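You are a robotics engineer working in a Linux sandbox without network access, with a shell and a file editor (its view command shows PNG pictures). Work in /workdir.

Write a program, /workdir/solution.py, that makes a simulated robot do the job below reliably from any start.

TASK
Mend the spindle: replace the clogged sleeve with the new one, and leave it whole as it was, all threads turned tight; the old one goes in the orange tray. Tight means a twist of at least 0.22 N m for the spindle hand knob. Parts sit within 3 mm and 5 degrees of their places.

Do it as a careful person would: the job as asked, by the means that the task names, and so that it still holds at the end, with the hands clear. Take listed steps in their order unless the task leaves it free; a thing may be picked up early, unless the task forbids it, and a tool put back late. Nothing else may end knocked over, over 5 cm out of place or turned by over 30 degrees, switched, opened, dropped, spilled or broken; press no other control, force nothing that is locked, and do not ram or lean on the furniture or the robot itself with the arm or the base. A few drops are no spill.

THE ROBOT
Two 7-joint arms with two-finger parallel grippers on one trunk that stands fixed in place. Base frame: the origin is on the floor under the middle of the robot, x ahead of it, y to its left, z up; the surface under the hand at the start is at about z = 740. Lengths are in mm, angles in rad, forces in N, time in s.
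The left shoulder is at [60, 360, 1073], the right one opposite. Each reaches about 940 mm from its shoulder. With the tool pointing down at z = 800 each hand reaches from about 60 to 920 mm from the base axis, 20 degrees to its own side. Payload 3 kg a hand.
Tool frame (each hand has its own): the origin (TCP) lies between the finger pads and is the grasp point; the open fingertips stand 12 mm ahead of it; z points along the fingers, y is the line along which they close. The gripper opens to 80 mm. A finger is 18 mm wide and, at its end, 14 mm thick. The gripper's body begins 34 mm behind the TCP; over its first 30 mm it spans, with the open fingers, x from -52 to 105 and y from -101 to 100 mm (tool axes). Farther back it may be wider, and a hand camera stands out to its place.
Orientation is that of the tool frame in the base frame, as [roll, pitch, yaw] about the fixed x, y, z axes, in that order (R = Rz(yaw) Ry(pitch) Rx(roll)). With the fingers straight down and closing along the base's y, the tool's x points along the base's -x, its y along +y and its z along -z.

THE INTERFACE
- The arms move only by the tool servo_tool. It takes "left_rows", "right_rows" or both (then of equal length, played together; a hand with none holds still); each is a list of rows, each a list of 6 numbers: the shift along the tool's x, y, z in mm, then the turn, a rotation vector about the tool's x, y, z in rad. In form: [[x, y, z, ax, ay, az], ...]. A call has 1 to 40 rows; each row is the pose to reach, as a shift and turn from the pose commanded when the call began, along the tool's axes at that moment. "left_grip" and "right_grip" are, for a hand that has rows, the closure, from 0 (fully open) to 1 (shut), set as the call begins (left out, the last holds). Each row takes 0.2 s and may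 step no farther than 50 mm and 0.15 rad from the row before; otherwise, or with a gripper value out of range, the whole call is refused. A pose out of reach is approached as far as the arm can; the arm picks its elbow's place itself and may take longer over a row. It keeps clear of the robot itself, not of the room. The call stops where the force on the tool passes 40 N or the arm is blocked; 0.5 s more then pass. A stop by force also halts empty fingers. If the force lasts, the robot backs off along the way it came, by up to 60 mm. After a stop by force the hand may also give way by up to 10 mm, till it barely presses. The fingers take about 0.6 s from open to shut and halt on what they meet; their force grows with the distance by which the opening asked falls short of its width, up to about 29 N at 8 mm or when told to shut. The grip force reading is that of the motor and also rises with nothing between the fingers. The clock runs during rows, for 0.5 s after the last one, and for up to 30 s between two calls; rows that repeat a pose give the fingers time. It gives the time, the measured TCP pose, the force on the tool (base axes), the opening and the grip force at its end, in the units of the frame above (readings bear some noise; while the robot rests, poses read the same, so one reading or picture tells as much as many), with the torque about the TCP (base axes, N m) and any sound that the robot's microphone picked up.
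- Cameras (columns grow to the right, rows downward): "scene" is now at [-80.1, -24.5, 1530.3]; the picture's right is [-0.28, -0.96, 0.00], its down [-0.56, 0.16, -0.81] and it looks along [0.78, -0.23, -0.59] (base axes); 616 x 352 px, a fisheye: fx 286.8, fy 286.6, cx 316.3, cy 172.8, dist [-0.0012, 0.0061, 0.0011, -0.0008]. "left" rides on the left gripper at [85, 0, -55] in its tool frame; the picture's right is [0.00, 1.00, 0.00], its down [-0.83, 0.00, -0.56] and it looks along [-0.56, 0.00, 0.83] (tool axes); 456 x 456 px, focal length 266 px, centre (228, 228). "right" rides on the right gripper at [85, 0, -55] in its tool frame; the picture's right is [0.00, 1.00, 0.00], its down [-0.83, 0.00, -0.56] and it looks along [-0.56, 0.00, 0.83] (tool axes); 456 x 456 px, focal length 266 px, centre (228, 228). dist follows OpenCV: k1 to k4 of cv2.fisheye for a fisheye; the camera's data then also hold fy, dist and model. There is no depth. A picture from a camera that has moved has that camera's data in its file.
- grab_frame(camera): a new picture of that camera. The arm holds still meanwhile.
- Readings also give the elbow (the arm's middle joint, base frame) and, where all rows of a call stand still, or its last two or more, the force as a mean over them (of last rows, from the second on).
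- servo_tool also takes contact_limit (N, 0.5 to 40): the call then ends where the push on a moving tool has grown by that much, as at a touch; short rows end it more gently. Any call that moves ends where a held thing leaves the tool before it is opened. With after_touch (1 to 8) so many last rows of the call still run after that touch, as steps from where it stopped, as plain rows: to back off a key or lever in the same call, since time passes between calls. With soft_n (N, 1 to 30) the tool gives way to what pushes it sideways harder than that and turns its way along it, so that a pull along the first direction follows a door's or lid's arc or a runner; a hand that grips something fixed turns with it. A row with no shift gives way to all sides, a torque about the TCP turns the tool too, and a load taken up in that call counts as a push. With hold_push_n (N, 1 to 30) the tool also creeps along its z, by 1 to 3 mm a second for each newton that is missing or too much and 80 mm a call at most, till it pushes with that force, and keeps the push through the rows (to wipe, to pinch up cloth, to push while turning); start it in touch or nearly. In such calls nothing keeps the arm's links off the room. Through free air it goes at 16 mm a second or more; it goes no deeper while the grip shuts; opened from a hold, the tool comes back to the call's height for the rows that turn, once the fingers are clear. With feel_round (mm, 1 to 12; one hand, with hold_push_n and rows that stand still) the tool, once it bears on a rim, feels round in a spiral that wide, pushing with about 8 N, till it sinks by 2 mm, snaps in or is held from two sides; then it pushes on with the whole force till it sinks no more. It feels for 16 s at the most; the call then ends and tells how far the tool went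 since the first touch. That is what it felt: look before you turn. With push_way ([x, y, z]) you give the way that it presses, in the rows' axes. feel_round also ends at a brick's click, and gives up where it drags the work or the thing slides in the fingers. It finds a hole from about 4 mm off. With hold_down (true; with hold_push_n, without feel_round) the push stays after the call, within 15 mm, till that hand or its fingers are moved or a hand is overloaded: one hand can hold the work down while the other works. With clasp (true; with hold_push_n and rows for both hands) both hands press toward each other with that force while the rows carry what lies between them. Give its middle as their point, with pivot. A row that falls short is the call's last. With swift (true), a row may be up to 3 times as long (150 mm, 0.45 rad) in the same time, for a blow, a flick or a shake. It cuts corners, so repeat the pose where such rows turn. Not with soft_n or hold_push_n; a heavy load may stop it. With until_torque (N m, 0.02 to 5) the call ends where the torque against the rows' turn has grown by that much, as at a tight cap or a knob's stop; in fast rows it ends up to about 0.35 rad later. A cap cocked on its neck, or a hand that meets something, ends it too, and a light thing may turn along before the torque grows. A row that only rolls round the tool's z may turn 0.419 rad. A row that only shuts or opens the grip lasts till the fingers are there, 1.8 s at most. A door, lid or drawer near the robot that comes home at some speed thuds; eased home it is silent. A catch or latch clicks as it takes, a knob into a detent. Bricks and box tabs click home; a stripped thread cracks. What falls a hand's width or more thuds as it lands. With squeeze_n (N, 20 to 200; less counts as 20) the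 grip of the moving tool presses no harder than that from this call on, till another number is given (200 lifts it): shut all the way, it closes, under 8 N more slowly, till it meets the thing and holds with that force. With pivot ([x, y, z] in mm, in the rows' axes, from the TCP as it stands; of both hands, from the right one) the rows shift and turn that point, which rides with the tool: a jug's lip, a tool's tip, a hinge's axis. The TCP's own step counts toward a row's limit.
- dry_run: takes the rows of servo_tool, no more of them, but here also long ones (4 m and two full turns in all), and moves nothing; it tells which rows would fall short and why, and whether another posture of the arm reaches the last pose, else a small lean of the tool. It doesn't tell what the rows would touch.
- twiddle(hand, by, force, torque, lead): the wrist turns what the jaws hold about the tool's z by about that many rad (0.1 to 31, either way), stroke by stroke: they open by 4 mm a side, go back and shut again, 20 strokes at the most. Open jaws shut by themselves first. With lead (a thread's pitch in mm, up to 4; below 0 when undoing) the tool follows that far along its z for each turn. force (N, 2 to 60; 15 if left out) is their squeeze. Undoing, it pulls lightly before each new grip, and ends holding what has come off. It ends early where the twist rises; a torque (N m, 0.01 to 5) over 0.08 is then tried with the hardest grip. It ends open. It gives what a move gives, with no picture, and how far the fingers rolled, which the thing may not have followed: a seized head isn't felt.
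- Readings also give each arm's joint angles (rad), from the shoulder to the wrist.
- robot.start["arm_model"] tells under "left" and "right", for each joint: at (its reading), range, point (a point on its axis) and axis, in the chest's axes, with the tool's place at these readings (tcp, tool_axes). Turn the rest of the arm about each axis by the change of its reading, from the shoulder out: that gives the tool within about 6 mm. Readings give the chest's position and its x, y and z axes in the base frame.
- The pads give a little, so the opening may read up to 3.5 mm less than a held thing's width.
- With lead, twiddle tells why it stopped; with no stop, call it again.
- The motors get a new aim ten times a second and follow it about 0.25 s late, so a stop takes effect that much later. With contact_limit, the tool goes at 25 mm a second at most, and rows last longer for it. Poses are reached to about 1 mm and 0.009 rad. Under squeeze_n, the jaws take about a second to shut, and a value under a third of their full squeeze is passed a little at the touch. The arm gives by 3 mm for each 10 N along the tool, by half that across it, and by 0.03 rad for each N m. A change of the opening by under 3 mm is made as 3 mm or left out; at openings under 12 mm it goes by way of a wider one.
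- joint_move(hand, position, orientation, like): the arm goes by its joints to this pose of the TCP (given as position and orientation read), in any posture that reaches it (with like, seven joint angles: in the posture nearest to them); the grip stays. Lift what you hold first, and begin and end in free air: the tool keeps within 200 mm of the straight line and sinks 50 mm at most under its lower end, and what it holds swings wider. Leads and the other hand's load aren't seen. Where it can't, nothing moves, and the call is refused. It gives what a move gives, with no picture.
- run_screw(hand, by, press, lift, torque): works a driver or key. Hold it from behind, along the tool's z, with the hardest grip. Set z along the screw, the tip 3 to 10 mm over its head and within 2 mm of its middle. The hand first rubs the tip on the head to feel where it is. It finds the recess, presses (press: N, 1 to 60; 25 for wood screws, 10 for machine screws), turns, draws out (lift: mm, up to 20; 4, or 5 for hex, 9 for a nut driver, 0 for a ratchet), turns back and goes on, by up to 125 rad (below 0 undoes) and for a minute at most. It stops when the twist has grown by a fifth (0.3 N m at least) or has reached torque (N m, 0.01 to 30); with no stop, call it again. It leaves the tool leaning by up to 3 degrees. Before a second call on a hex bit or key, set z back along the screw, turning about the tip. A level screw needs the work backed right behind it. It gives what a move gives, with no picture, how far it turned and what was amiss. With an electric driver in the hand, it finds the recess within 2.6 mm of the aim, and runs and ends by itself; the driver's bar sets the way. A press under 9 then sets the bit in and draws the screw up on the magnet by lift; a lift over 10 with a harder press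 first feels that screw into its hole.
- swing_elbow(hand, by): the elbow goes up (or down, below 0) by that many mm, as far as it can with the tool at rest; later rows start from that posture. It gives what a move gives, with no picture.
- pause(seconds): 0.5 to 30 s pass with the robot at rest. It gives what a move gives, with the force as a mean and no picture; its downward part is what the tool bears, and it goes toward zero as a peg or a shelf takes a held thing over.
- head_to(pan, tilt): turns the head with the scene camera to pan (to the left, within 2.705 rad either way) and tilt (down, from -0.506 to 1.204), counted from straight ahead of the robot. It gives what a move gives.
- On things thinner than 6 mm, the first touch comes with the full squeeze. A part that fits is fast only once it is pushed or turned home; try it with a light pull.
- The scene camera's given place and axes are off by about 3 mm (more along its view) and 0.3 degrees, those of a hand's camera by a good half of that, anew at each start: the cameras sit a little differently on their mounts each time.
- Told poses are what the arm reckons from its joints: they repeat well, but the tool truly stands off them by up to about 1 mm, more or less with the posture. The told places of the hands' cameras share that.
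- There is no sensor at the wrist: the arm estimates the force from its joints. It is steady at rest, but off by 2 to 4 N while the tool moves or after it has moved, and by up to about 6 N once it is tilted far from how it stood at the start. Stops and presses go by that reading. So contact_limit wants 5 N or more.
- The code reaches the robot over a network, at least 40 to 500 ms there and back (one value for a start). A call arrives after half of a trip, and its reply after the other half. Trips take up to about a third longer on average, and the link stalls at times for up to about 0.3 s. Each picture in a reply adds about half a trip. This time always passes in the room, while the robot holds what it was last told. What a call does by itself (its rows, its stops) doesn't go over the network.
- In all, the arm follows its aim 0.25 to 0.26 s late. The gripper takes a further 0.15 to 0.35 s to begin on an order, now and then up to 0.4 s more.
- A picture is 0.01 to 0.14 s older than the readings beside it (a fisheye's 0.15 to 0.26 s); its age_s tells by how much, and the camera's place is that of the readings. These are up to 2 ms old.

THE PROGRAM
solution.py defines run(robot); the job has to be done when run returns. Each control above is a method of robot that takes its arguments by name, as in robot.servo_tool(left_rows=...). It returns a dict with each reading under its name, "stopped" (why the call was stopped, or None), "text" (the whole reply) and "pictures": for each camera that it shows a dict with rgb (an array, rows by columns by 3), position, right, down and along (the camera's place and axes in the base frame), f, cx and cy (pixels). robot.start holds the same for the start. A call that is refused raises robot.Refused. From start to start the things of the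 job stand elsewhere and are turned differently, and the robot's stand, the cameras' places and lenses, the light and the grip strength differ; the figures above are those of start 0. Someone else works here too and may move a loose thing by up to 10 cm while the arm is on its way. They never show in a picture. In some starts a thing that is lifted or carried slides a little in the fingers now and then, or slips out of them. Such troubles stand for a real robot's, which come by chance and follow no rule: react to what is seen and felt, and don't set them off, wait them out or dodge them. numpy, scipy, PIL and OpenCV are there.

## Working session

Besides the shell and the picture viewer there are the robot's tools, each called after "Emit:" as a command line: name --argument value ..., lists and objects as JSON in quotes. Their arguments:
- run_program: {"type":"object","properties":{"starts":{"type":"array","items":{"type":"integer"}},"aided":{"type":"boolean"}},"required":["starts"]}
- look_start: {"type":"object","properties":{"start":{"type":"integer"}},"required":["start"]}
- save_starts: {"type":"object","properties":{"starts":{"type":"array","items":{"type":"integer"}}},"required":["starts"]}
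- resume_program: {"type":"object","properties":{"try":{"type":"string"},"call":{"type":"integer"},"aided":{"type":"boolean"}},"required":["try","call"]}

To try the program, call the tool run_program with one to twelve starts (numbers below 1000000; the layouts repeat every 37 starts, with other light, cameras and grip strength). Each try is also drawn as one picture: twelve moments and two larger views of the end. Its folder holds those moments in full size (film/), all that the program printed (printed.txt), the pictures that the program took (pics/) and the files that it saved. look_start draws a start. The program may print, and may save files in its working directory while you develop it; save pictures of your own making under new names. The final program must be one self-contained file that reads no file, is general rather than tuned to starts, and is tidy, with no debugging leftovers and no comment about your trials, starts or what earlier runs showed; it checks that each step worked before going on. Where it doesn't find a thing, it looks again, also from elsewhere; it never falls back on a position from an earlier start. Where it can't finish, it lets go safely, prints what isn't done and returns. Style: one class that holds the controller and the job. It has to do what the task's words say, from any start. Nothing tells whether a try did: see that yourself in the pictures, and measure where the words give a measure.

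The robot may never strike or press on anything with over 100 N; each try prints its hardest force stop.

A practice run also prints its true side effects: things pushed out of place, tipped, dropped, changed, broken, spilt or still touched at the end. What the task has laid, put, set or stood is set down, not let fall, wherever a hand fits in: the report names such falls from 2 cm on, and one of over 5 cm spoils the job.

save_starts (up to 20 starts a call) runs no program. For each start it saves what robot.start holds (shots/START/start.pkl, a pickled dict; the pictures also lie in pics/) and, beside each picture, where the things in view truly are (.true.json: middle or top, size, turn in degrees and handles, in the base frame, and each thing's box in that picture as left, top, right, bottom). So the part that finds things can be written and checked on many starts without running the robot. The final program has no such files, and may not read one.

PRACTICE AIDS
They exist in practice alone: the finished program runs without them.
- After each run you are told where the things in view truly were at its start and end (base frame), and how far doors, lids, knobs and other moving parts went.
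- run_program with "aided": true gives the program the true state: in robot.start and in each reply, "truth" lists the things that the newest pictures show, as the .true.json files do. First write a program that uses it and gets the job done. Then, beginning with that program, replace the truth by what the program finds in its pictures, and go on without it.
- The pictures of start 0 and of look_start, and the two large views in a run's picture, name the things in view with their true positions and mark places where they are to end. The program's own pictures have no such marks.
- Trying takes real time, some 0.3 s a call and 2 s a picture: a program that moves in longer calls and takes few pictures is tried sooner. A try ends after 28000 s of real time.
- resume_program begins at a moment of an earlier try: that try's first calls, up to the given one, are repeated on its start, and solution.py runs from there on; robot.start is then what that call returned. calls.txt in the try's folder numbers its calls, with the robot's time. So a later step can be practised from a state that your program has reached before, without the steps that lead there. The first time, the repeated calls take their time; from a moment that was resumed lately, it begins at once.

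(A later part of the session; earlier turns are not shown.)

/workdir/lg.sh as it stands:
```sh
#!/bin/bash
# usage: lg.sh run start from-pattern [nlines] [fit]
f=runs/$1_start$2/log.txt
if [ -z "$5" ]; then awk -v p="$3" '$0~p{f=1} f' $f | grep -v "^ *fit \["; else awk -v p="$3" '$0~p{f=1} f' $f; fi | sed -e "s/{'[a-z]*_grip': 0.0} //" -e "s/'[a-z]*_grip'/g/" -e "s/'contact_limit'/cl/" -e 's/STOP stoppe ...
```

Emit:
run_program --starts '[100,106,108,109,111,112,113,114,115,116,117,118]' --aided true

```text
start 100: the program ran to its end; ended at 199 s after 108 calls; force stops 0; side effects: none; picture: runs/023_start100/film.png
truly, at the start (base frame, mm): sanding spindle stand middle [812.0, 119.0, 800.0], turned 136.0 degrees; new sleeve middle [729.0, -174.0, 773.0], turned 77.0 degrees; top flange middle [812.0, 119.0, 827.0], turned 136.0 degrees; brass spacing collar middle [812.0, 119.0, 842.0], turned 136.0 degrees; spindle hand knob middle [812.0, 119.0, 863.0], turned 136.0 degrees; clogged sleeve middle [812.0, 119.0, 791.0], turned 136.0 degrees; scrap tray top [820.0, 364.0, 744.0], turned 91.0 degrees; spindle leaflet middle [515.0, 105.0, 873.0], turned 95.0 degrees; sleeve board middle [791.0, -233.0, 745.0], turned 96.0 degrees; blue cloth middle [477.0, 458.0, 759.0], its own corners [[523.0, 411.0, 741.0], [566.0, 482.0, 759.0], [384.0, 501.0, 741.0], [387.0, 357.0, 741.0]], 27% lying open
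truly, at the end (base frame, mm): sanding spindle stand middle [812.0, 119.0, 800.0], turned 136.0 degrees; new sleeve middle [729.0, -174.0, 773.0], turned 77.0 degrees; top flange middle [812.0, 119.0, 827.0], turned 136.0 degrees; spindle hand knob middle [812.0, 119.0, 863.0], turned 136.0 degrees; clogged sleeve middle [812.0, 119.0, 791.0], turned 136.0 degrees; scrap tray top [820.0, 364.0, 744.0], turned 91.0 degrees; blue cloth middle [477.0, 458.0, 759.0], its own corners [[523.0, 411.0, 741.0], [566.0, 482.0, 759.0], [384.0, 501.0, 741.0], [387.0, 357.0, 741.0]], 27% lying open
Stopping: the new sleeve was not found. Not done: remove knob, remove collar, remove flange, scrap old sleeve, mount new sleeve, mount flange, mount collar, fasten knob, confirm scrapped old sleeve
cpu 9

start 106: the program ran to its end; ended at 610 s after 418 calls; force stops 0; side effects: none; picture: runs/023_start106/film.png
truly, at the start (base frame, mm): sanding spindle stand middle [755.0, 66.0, 800.0], turned 95.0 degrees; new sleeve middle [630.0, -267.0, 773.0], turned -10.0 degrees; top flange middle [755.0, 66.0, 827.0], turned 95.0 degrees; brass spacing collar middle [755.0, 66.0, 842.0], turned 95.0 degrees; spindle hand knob middle [755.0, 66.0, 863.0], turned 95.0 degrees; clogged sleeve middle [755.0, 66.0, 791.0], turned 95.0 degrees; scrap tray top [724.0, 348.0, 744.0], turned 96.0 degrees; sleeve board middle [693.0, -214.0, 745.0], turned 82.0 degrees; spindle leaflet middle [432.0, 56.0, 873.0], turned 79.0 degrees; blue cloth middle [377.0, 458.0, 759.0], its own corners [[423.0, 411.0, 741.0], [466.0, 482.0, 759.0], [284.0, 501.0, 741.0], [287.0, 357.0, 741.0]], 27% lying open; orange tray middle [724.0, 348.0, 757.0], turned 96.0 degrees
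truly, at the end (base frame, mm): sanding spindle stand middle [755.0, 66.0, 800.0], turned 92.0 degrees; new sleeve middle [755.0, 67.0, 791.0], turned -72.0 degrees; top flange middle [755.0, 67.0, 827.0], turned 103.0 degrees; spindle hand knob middle [755.0, 66.0, 863.0], turned -94.0 degrees; clogged sleeve middle [735.0, 350.0, 771.0], turned 160.0 degrees; scrap tray top [724.0, 348.0, 744.0], turned 96.0 degrees; blue cloth middle [377.0, 458.0, 759.0], its own corners [[423.0, 411.0, 741.0], [466.0, 482.0, 759.0], [284.0, 501.0, 741.0], [287.0, 357.0, 741.0]], 27% lying open
The new sleeve is on, the knob is tight and the old sleeve is in the tray.
cpu 19

start 108: the program ran to its end; ended at 650 s after 429 calls; force stops 0; side effects: none; picture: runs/023_start108/film.png
truly, at the start (base frame, mm): sanding spindle stand middle [686.0, -41.0, 800.0], turned 71.0 degrees; new sleeve middle [634.0, -313.0, 778.0], turned -137.0 degrees; top flange middle [686.0, -41.0, 827.0], turned 71.0 degrees; brass spacing collar middle [686.0, -41.0, 842.0], turned 71.0 degrees; spindle hand knob middle [686.0, -41.0, 863.0], turned 71.0 degrees; clogged sleeve middle [686.0, -41.0, 791.0], turned 71.0 degrees; scrap tray top [720.0, 202.0, 744.0], turned 104.0 degrees; spindle leaflet middle [443.0, -207.0, 873.0], turned 79.0 degrees; orange tray middle [720.0, 202.0, 757.0], turned 104.0 degrees; sleeve board middle [687.0, -329.0, 745.0], turned 92.0 degrees
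truly, at the end (base frame, mm): sanding spindle stand middle [686.0, -41.0, 800.0], turned 71.0 degrees; new sleeve middle [686.0, -41.0, 791.0], turned 118.0 degrees; top flange middle [687.0, -41.0, 827.0], turned 130.0 degrees; spindle hand knob middle [686.0, -41.0, 863.0], turned -68.0 degrees; clogged sleeve middle [724.0, 205.0, 771.0], turned 46.0 degrees; scrap tray top [720.0, 202.0, 744.0], turned 104.0 degrees; blue cloth middle [377.0, 358.0, 759.0], its own corners [[423.0, 311.0, 741.0], [466.0, 382.0, 759.0], [284.0, 401.0, 741.0], [287.0, 257.0, 741.0]], 27% lying open
The new sleeve is on, the knob is tight and the old sleeve is in the tray.
cpu 18

start 109: the program ran to its end; ended at 601 s after 390 calls; force stops 0; side effects: none; picture: runs/023_start109/film.png
truly, at the start (base frame, mm): sanding spindle stand middle [693.0, 62.0, 800.0], turned 151.0 degrees; new sleeve middle [646.0, -187.0, 778.0], turned 160.0 degrees; top flange middle [693.0, 62.0, 827.0], turned 151.0 degrees; brass spacing collar middle [693.0, 62.0, 842.0], turned 151.0 degrees; spindle hand knob middle [693.0, 62.0, 863.0], turned 151.0 degrees; clogged sleeve middle [693.0, 62.0, 791.0], turned 151.0 degrees; scrap tray top [765.0, 326.0, 744.0], turned 77.0 degrees; spindle leaflet middle [432.0, 180.0, 873.0], turned 92.0 degrees; sleeve board middle [696.0, -185.0, 745.0], turned 86.0 degrees; blue cloth middle [377.0, 508.0, 759.0], its own corners [[423.0, 461.0, 741.0], [466.0, 532.0, 759.0], [284.0, 551.0, 741.0], [287.0, 407.0, 741.0]], 27% lying open
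truly, at the end (base frame, mm): sanding spindle stand middle [693.0, 62.0, 800.0], turned 151.0 degrees; new sleeve middle [693.0, 62.0, 791.0], turned -156.0 degrees; top flange middle [693.0, 63.0, 827.0], turned -173.0 degrees; spindle hand knob middle [693.0, 62.0, 863.0], turned -31.0 degrees; clogged sleeve middle [769.0, 325.0, 771.0], turned 165.0 degrees; scrap tray top [765.0, 326.0, 744.0], turned 77.0 degrees; blue cloth middle [377.0, 508.0, 759.0], its own corners [[423.0, 461.0, 741.0], [466.0, 532.0, 759.0], [284.0, 551.0, 741.0], [287.0, 407.0, 741.0]], 27% lying open
The new sleeve is on, the knob is tight and the old sleeve is in the tray.
cpu 18

start 111: the program ran to its end; ended at 753 s after 445 calls; force stops 0; side effects: none; picture: runs/023_start111/film.png
truly, at the start (base frame, mm): sanding spindle stand middle [764.0, 162.0, 800.0], turned 68.0 degrees; new sleeve middle [631.0, -197.0, 773.0], turned 127.0 degrees; top flange middle [764.0, 162.0, 827.0], turned 68.0 degrees; brass spacing collar middle [764.0, 162.0, 842.0], turned 68.0 degrees; spindle hand knob middle [764.0, 162.0, 863.0], turned 68.0 degrees; clogged sleeve middle [764.0, 162.0, 791.0], turned 68.0 degrees; scrap tray top [762.0, 412.0, 744.0], turned 118.0 degrees; spindle leaflet middle [429.0, 5.0, 873.0], turned 78.0 degrees; blue cloth middle [377.0, 558.0, 759.0], its own corners [[423.0, 511.0, 741.0], [466.0, 582.0, 759.0], [284.0, 601.0, 741.0], [287.0, 457.0, 741.0]], 27% lying open; orange tray middle [762.0, 412.0, 757.0], turned 118.0 degrees; sleeve board middle [700.0, -140.0, 745.0], turned 90.0 degrees
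truly, at the end (base frame, mm): sanding spindle stand middle [763.0, 162.0, 800.0], turned 66.0 degrees; new sleeve middle [763.0, 161.0, 791.0], turned -27.0 degrees; top flange middle [763.0, 161.0, 827.0], turned 50.0 degrees; brass spacing collar middle [763.0, 162.0, 842.0], turned 58.0 degrees; spindle hand knob middle [763.0, 162.0, 863.0], turned -86.0 degrees; clogged sleeve middle [765.0, 415.0, 771.0], turned 90.0 degrees; scrap tray top [762.0, 412.0, 744.0], turned 118.0 degrees; blue cloth middle [377.0, 558.0, 759.0], its own corners [[423.0, 511.0, 741.0], [466.0, 582.0, 759.0], [284.0, 601.0, 741.0], [287.0, 457.0, 741.0]], 27% lying open
The new sleeve is on, the knob is tight and the old sleeve is in the tray.
cpu 19

start 112: the program ran to its end; ended at 578 s after 411 calls; force stops 0; side effects: none; picture: runs/023_start112/film.png
truly, at the start (base frame, mm): sanding spindle stand middle [801.0, -53.0, 800.0], turned 87.0 degrees; new sleeve middle [680.0, -293.0, 775.0], turned 20.0 degrees; top flange middle [801.0, -53.0, 827.0], turned 87.0 degrees; brass spacing collar middle [801.0, -53.0, 842.0], turned 87.0 degrees; spindle hand knob middle [801.0, -53.0, 863.0], turned 87.0 degrees; clogged sleeve middle [801.0, -53.0, 791.0], turned 87.0 degrees; scrap tray top [817.0, 285.0, 744.0], turned 80.0 degrees; spindle leaflet middle [540.0, 26.0, 873.0], turned 91.0 degrees; sleeve board middle [748.0, -268.0, 745.0], turned 94.0 degrees; blue cloth middle [427.0, 408.0, 759.0], its own corners [[473.0, 361.0, 741.0], [516.0, 432.0, 759.0], [334.0, 451.0, 741.0], [337.0, 307.0, 741.0]], 27% lying open
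truly, at the end (base frame, mm): sanding spindle stand middle [802.0, -53.0, 800.0], turned 87.0 degrees; new sleeve middle [802.0, -53.0, 791.0], turned -153.0 degrees; top flange middle [801.0, -54.0, 827.0], turned 51.0 degrees; brass spacing collar middle [801.0, -54.0, 842.0], turned 120.0 degrees; spindle hand knob middle [872.0, -144.0, 753.0], turned -125.0 degrees; clogged sleeve middle [819.0, 284.0, 771.0], turned 29.0 degrees; scrap tray top [817.0, 285.0, 744.0], turned 80.0 degrees; blue cloth middle [427.0, 408.0, 759.0], its own corners [[473.0, 361.0, 741.0], [516.0, 432.0, 759.0], [334.0, 451.0, 741.0], [337.0, 307.0, 741.0]], 27% lying open
Trouble: the knob left the fingers.
Trouble: the new sleeve is not where it was.
Trouble: the knob cannot be reached.
Trouble: the knob cannot be reached.
Trouble: the knob cannot be reached.
Trouble: the knob cannot be reached.
Trouble: the knob cannot be reached.
Trouble: the knob cannot be reached.
Stopping: the knob could not be dealt with. Not done: fasten knob, confirm scrapped old sleeve
cpu 38

start 113: the program ran to its end; ended at 600 s after 421 calls; force stops 0; side effects: none; picture: runs/023_start113/film.png
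truly, at the start (base frame, mm): sanding spindle stand middle [592.0, -48.0, 800.0], turned -140.0 degrees; new sleeve middle [674.0, 287.0, 773.0], turned 124.0 degrees; top flange middle [592.0, -48.0, 827.0], turned -140.0 degrees; brass spacing collar middle [592.0, -48.0, 842.0], turned -140.0 degrees; spindle hand knob middle [592.0, -48.0, 863.0], turned -140.0 degrees; clogged sleeve middle [592.0, -48.0, 791.0], turned -140.0 degrees; scrap tray top [604.0, -359.0, 744.0], turned -75.0 degrees; sleeve board middle [600.0, 240.0, 745.0], turned -90.0 degrees; orange tray middle [604.0, -359.0, 757.0], turned -75.0 degrees; spindle leaflet middle [833.0, -135.0, 873.0], turned -87.0 degrees
truly, at the end (base frame, mm): sanding spindle stand middle [592.0, -48.0, 800.0], turned -140.0 degrees; new sleeve middle [592.0, -48.0, 791.0], turned 35.0 degrees; top flange middle [592.0, -48.0, 827.0], turned -96.0 degrees; brass spacing collar middle [592.0, -48.0, 842.0], turned -115.0 degrees; spindle hand knob middle [592.0, -48.0, 863.0], turned 56.0 degrees; clogged sleeve middle [611.0, -359.0, 771.0], turned -168.0 degrees; scrap tray top [604.0, -359.0, 744.0], turned -75.0 degrees
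The new sleeve is on, the knob is tight and the old sleeve is in the tray.
cpu 17

start 114: the program ran to its end; ended at 721 s after 443 calls; force stops 0; side effects: none; picture: runs/023_start114/film.png
truly, at the start (base frame, mm): sanding spindle stand middle [755.0, -24.0, 800.0], turned -105.0 degrees; new sleeve middle [814.0, 298.0, 778.0], turned -93.0 degrees; top flange middle [755.0, -24.0, 827.0], turned -105.0 degrees; brass spacing collar middle [755.0, -24.0, 842.0], turned -105.0 degrees; spindle hand knob middle [755.0, -24.0, 863.0], turned -105.0 degrees; clogged sleeve middle [755.0, -24.0, 791.0], turned -105.0 degrees; scrap tray top [671.0, -301.0, 744.0], turned -62.0 degrees; orange tray middle [671.0, -301.0, 757.0], turned -62.0 degrees; sleeve board middle [761.0, 266.0, 745.0], turned -89.0 degrees
truly, at the end (base frame, mm): sanding spindle stand middle [755.0, -24.0, 800.0], turned -106.0 degrees; new sleeve middle [756.0, -24.0, 791.0], turned 161.0 degrees; top flange middle [756.0, -24.0, 827.0], turned -105.0 degrees; brass spacing collar middle [756.0, -24.0, 842.0], turned -104.0 degrees; spindle hand knob middle [755.0, -24.0, 863.0], turned 111.0 degrees; clogged sleeve middle [671.0, -301.0, 771.0], turned -175.0 degrees; scrap tray top [671.0, -301.0, 744.0], turned -62.0 degrees
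The new sleeve is on, the knob is tight and the old sleeve is in the tray.
cpu 18

start 115: the program ran to its end; ended at 570 s after 389 calls; force stops 0; side effects: none; picture: runs/023_start115/film.png
truly, at the start (base frame, mm): sanding spindle stand middle [469.0, 86.0, 800.0], turned -94.0 degrees; new sleeve middle [672.0, 217.0, 774.0], turned 95.0 degrees; top flange middle [469.0, 86.0, 827.0], turned -94.0 degrees; brass spacing collar middle [469.0, 86.0, 842.0], turned -94.0 degrees; spindle hand knob middle [469.0, 86.0, 863.0], turned -94.0 degrees; clogged sleeve middle [469.0, 86.0, 791.0], turned -94.0 degrees; scrap tray top [572.0, -333.0, 744.0], turned -119.0 degrees; spindle leaflet middle [825.0, -139.0, 873.0], turned -95.0 degrees; orange tray middle [572.0, -333.0, 757.0], turned -119.0 degrees; sleeve board middle [600.0, 240.0, 745.0], turned -90.0 degrees
truly, at the end (base frame, mm): sanding spindle stand middle [469.0, 86.0, 800.0], turned -95.0 degrees; new sleeve middle [470.0, 86.0, 791.0], turned 153.0 degrees; top flange middle [469.0, 86.0, 827.0], turned -96.0 degrees; brass spacing collar middle [468.0, 86.0, 842.0], turned -130.0 degrees; spindle hand knob middle [469.0, 86.0, 863.0], turned 79.0 degrees; clogged sleeve middle [569.0, -334.0, 771.0], turned 115.0 degrees; scrap tray top [572.0, -333.0, 744.0], turned -119.0 degrees
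The new sleeve is on, the knob is tight and the old sleeve is in the tray.
cpu 16

start 116: the program ran to its end; ended at 636 s after 455 calls; force stops 0; side effects: none; picture: runs/023_start116/film.png
truly, at the start (base frame, mm): sanding spindle stand middle [747.0, -111.0, 800.0], turned 50.0 degrees; new sleeve middle [654.0, -353.0, 774.0], turned 102.0 degrees; top flange middle [747.0, -111.0, 827.0], turned 50.0 degrees; brass spacing collar middle [747.0, -111.0, 842.0], turned 50.0 degrees; spindle hand knob middle [747.0, -111.0, 863.0], turned 50.0 degrees; clogged sleeve middle [747.0, -111.0, 791.0], turned 50.0 degrees; scrap tray top [762.0, 301.0, 744.0], turned 68.0 degrees; sleeve board middle [700.0, -290.0, 745.0], turned 90.0 degrees; spindle leaflet middle [452.0, -44.0, 873.0], turned 97.0 degrees
truly, at the end (base frame, mm): sanding spindle stand middle [747.0, -110.0, 800.0], turned 48.0 degrees; new sleeve middle [748.0, -110.0, 791.0], turned 173.0 degrees; top flange middle [748.0, -110.0, 827.0], turned 36.0 degrees; brass spacing collar middle [748.0, -111.0, 842.0], turned 30.0 degrees; spindle hand knob middle [747.0, -110.0, 863.0], turned -142.0 degrees; clogged sleeve middle [765.0, 307.0, 771.0], turned 102.0 degrees; scrap tray top [762.0, 301.0, 744.0], turned 68.0 degrees; blue cloth middle [377.0, 408.0, 759.0], its own corners [[423.0, 361.0, 741.0], [466.0, 432.0, 759.0], [284.0, 451.0, 741.0], [287.0, 307.0, 741.0]], 27% lying open
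Trouble: the old sleeve is not where it was.
The new sleeve is on, the knob is tight and the old sleeve is in the tray.
cpu 25

start 117: the program ran to its end; ended at 848 s after 461 calls; force stops 0; side effects: none; picture: runs/023_start117/film.png
truly, at the start (base frame, mm): sanding spindle stand middle [738.0, 3.0, 800.0], turned 61.0 degrees; new sleeve middle [657.0, -317.0, 778.0], turned 172.0 degrees; top flange middle [738.0, 3.0, 827.0], turned 61.0 degrees; brass spacing collar middle [738.0, 3.0, 842.0], turned 61.0 degrees; spindle hand knob middle [738.0, 3.0, 863.0], turned 61.0 degrees; clogged sleeve middle [738.0, 3.0, 791.0], turned 61.0 degrees; scrap tray top [707.0, 256.0, 744.0], turned 103.0 degrees; spindle leaflet middle [464.0, -189.0, 873.0], turned 86.0 degrees; sleeve board middle [700.0, -340.0, 745.0], turned 90.0 degrees; orange tray middle [707.0, 256.0, 757.0], turned 103.0 degrees
truly, at the end (base frame, mm): sanding spindle stand middle [737.0, 3.0, 800.0], turned 61.0 degrees; new sleeve middle [738.0, 3.0, 791.0], turned 143.0 degrees; top flange middle [738.0, 3.0, 827.0], turned 96.0 degrees; brass spacing collar middle [737.0, 3.0, 842.0], turned 33.0 degrees; spindle hand knob middle [739.0, 167.0, 753.0], turned 78.0 degrees; clogged sleeve middle [711.0, 260.0, 771.0], turned 105.0 degrees; scrap tray top [707.0, 256.0, 744.0], turned 103.0 degrees; blue cloth middle [377.0, 358.0, 759.0], its own corners [[423.0, 311.0, 741.0], [466.0, 382.0, 759.0], [284.0, 401.0, 741.0], [287.0, 257.0, 741.0]], 27% lying open
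Trouble: the knob left the fingers.
Trouble: the knob is not where it was.
Trouble: the knob left the fingers.
Trouble: the knob cannot be reached.
Trouble: the knob cannot be reached.
Trouble: the knob cannot be reached.
Trouble: the knob cannot be reached.
Stopping: the knob could not be dealt with. Not done: fasten knob, confirm scrapped old sleeve
cpu 30

start 118: the program ran to its end; ended at 614 s after 419 calls; force stops 0; side effects: none; picture: runs/023_start118/film.png
truly, at the start (base frame, mm): sanding spindle stand middle [752.0, 110.0, 800.0], turned 89.0 degrees; new sleeve middle [620.0, -122.0, 775.0], turned 16.0 degrees; top flange middle [752.0, 110.0, 827.0], turned 89.0 degrees; brass spacing collar middle [752.0, 110.0, 842.0], turned 89.0 degrees; spindle hand knob middle [752.0, 110.0, 863.0], turned 89.0 degrees; clogged sleeve middle [752.0, 110.0, 791.0], turned 89.0 degrees; scrap tray top [720.0, 431.0, 744.0], turned 84.0 degrees; spindle leaflet middle [479.0, 218.0, 873.0], turned 87.0 degrees; sleeve board middle [689.0, -110.0, 745.0], turned 95.0 degrees; orange tray middle [720.0, 431.0, 757.0], turned 84.0 degrees; blue cloth middle [377.0, 558.0, 759.0], its own corners [[423.0, 511.0, 741.0], [466.0, 582.0, 759.0], [284.0, 601.0, 741.0], [287.0, 457.0, 741.0]], 27% lying open
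truly, at the end (base frame, mm): sanding spindle stand middle [752.0, 110.0, 800.0], turned 88.0 degrees; new sleeve middle [753.0, 110.0, 791.0], turned -28.0 degrees; top flange middle [752.0, 110.0, 827.0], turned 97.0 degrees; spindle hand knob middle [752.0, 110.0, 863.0], turned -87.0 degrees; clogged sleeve middle [725.0, 430.0, 771.0], turned 145.0 degrees; scrap tray top [720.0, 431.0, 744.0], turned 84.0 degrees; blue cloth middle [377.0, 558.0, 759.0], its own corners [[423.0, 511.0, 741.0], [466.0, 582.0, 759.0], [284.0, 601.0, 741.0], [287.0, 457.0, 741.0]], 27% lying open
Trouble: the new sleeve left the fingers.
The new sleeve is on, the knob is tight and the old sleeve is in the tray.
cpu 20
```

```bash
cd /workdir; echo "== 100"; W=170 ./lg.sh 023 100 "search_part" 30 fit | grep -E "^(fit|< locate|> locate)" | head -9; for s in 112 117; do echo "== $s"; grep -E "left the tool|^ *(> locate|< locate|! grasp|! sight_part|> hand_over|> take [a-z]* knob)|knob e.*tilt[1-9][0-9]" runs/023_start$s/log.txt | sed -e 's/^ *//' -e 's/stand e[^;]*;//' -e 's/new sleeve e[^;]*;//' -e 's/STOP.*heard/ heard/' | cut -c1-150 | uniq | head -24; done
```

```text
== 100
> locate new sleeve [ 720.  -180.   767.5] 
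fit ['new sleeve'] q 0.83 [ 1.39 -3.24 -5.42  0.81 -2.62  0.  ] 
fit ['new sleeve'] q 0.68 [ 5.66 -6.47 -4.07 -8.55 -5.91  0.  ] 
fit ['new sleeve'] q 0.82 [  3.69  -4.85   1.33 -11.25 -10.09   0.  ] 
fit ['new sleeve'] q 0.76 [ 3.73  4.56 -5.03 10.65 -7.48  0.  ] 
fit ['new sleeve'] q 0.32 [ 2.08 -0.92 -0.68 -2.92 -4.92  0.  ] 
fit ['new sleeve'] q 0.32 [-1.74  1.8   0.39  3.62  3.32  0.  ] 
< locate False
== 112
> locate new sleeve [ 680.  -280.   767.5] 
< locate True
> take right knob [1 holds] 
#124 t193 r 17r  [815.6, -111.1, 919.0] tw 1.61 F [-1.1, 0.3, 1.5] Tz 0.07 w 0.0 28.7  heard: thud
#129 look right    knob e[-70.7  90.1 109.5] tilt180 yaw-125.0;
> locate knob [ 815.85 -110.98  909.14] 
< locate False
> locate knob [ 865. -145.  740.] 
< locate True
#143 look right    knob e[-1.  -0.8  1.5] tilt180 yaw-125.0;
#148 look right    collar e[-0.3 -0.8 -0.5] tilt0 yaw87.0; knob e[-1.  -0.8  1.5] tilt180 yaw-125.0;
#150 look right    collar e[ 0.1 -1.  -0.1] tilt0 yaw87.0; knob e[-1.  -0.8  1.5] tilt180 yaw-125.0;
#154 look right    collar e[ 0.4 -0.9  0.2] tilt0 yaw120.0; knob e[-1.  -0.8  1.5] tilt180 yaw-125.0;
#155 look right    collar e[ 0.4 -0.9  0.2] tilt0 yaw120.0; knob e[-1.  -0.8  1.5] tilt180 yaw-125.0;
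#160 look right    knob e[-1.  -0.8  1.5] tilt180 yaw-125.0;
#163 look right    knob e[-1.  -0.8  1.5] tilt180 yaw-125.0;
#168 look right    flange e[ 0.5 -1.  -0.4] tilt0 yaw86.0; knob e[-1.  -0.8  1.5] tilt180 yaw-125.0;
#170 look right    flange e[-0.6 -0.9  0.1] tilt0 yaw78.0; knob e[-1.  -0.8  1.5] tilt180 yaw-125.0;
#174 look right    flange e[ 0.  -1.7 -0.7] tilt0 yaw171.0; knob e[-1.  -0.8  1.5] tilt180 yaw-125.0;
#175 look right    flange e[ 0.  -1.7  0.3] tilt0 yaw171.0; knob e[-1.  -0.8  1.5] tilt180 yaw-125.0;
#180 look right    flange e[ 0.  -2.   0.6] tilt0 yaw171.0; knob e[-1.  -0.8  1.5] tilt180 yaw-125.0;
#184 look right    knob e[-1.  -0.8  1.5] tilt180 yaw-125.0;
#189 look right   old sleeve e[-0.3 -1.6  0.5] tilt0 yaw87.0;  knob e[-1.  -0.8  1.5] tilt180 yaw-125.0;
#191 look right   old sleeve e[ 0.5 -1.4 -0.3] tilt0 yaw87.0;  knob e[-1.  -0.8  1.5] tilt180 yaw-125.0;
== 117
> locate new sleeve [ 650.  -310.   767.5] 
< locate True
> take left knob [1 holds] 
#132 t266 l 2r  [737.1, 2.2, 919.6] tw 2.66 F [1.1, -0.5, -1.4] Tz 0.01 w 26.7 0.0  heard: thud
#137 look left   knob e[151.5 203.5 109.5] tilt180 yaw-112.0;
> locate knob [736.62   2.27 909.91] 
< locate False
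> locate knob [ 585. -195.  740.] 
< locate True
#171 look left   knob e[0.  0.1 0.7] tilt180 yaw-112.0;
#176 look left   collar e[ 0.4 -0.5 -0.8] tilt0 yaw61.0; knob e[0.  0.1 0.7] tilt180 yaw-112.0;
#178 look left   collar e[ 0.8 -0.4 -0.7] tilt0 yaw61.0; knob e[0.  0.1 0.7] tilt180 yaw-112.0;
#182 look left   collar e[ 0.3 -0.4 -0.3] tilt0 yaw60.0; knob e[0.  0.1 0.7] tilt180 yaw-112.0;
#183 look left   collar e[ 0.3 -0.4 -0.3] tilt0 yaw60.0; knob e[0.  0.1 0.7] tilt180 yaw-112.0;
#188 look left   knob e[0.  0.1 0.7] tilt180 yaw-112.0;
#191 look left   knob e[0.  0.1 0.7] tilt180 yaw-112.0;
#196 look left   flange e[ 0.5 -0.2 -0.6] tilt0 yaw52.0; knob e[0.  0.1 0.7] tilt180 yaw-112.0;
#198 look left   flange e[ 0.3 -0.5 -0.7] tilt0 yaw52.0; knob e[0.  0.1 0.7] tilt180 yaw-112.0;
#202 look left   flange e[ 0.5 -0.   0.8] tilt0 yaw51.0; knob e[0.  0.1 0.7] tilt180 yaw-112.0;
#203 look left   flange e[ 0.5 -0.   0.8] tilt0 yaw51.0; knob e[0.  0.1 0.7] tilt180 yaw-112.0;
#208 look left   knob e[0.  0.1 0.7] tilt180 yaw-112.0;
#211 look left   knob e[0.  0.1 0.7] tilt180 yaw-112.0;
#216 look left   old sleeve e[0.2 0.3 0.6] tilt0 yaw61.0; knob e[0.  0.1 0.7] tilt180 yaw-112.0;
#218 look left   old sleeve e[-0.5  0.6  0.1] tilt0 yaw61.0; knob e[0.  0.1 0.7] tilt180 yaw-112.0;
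```

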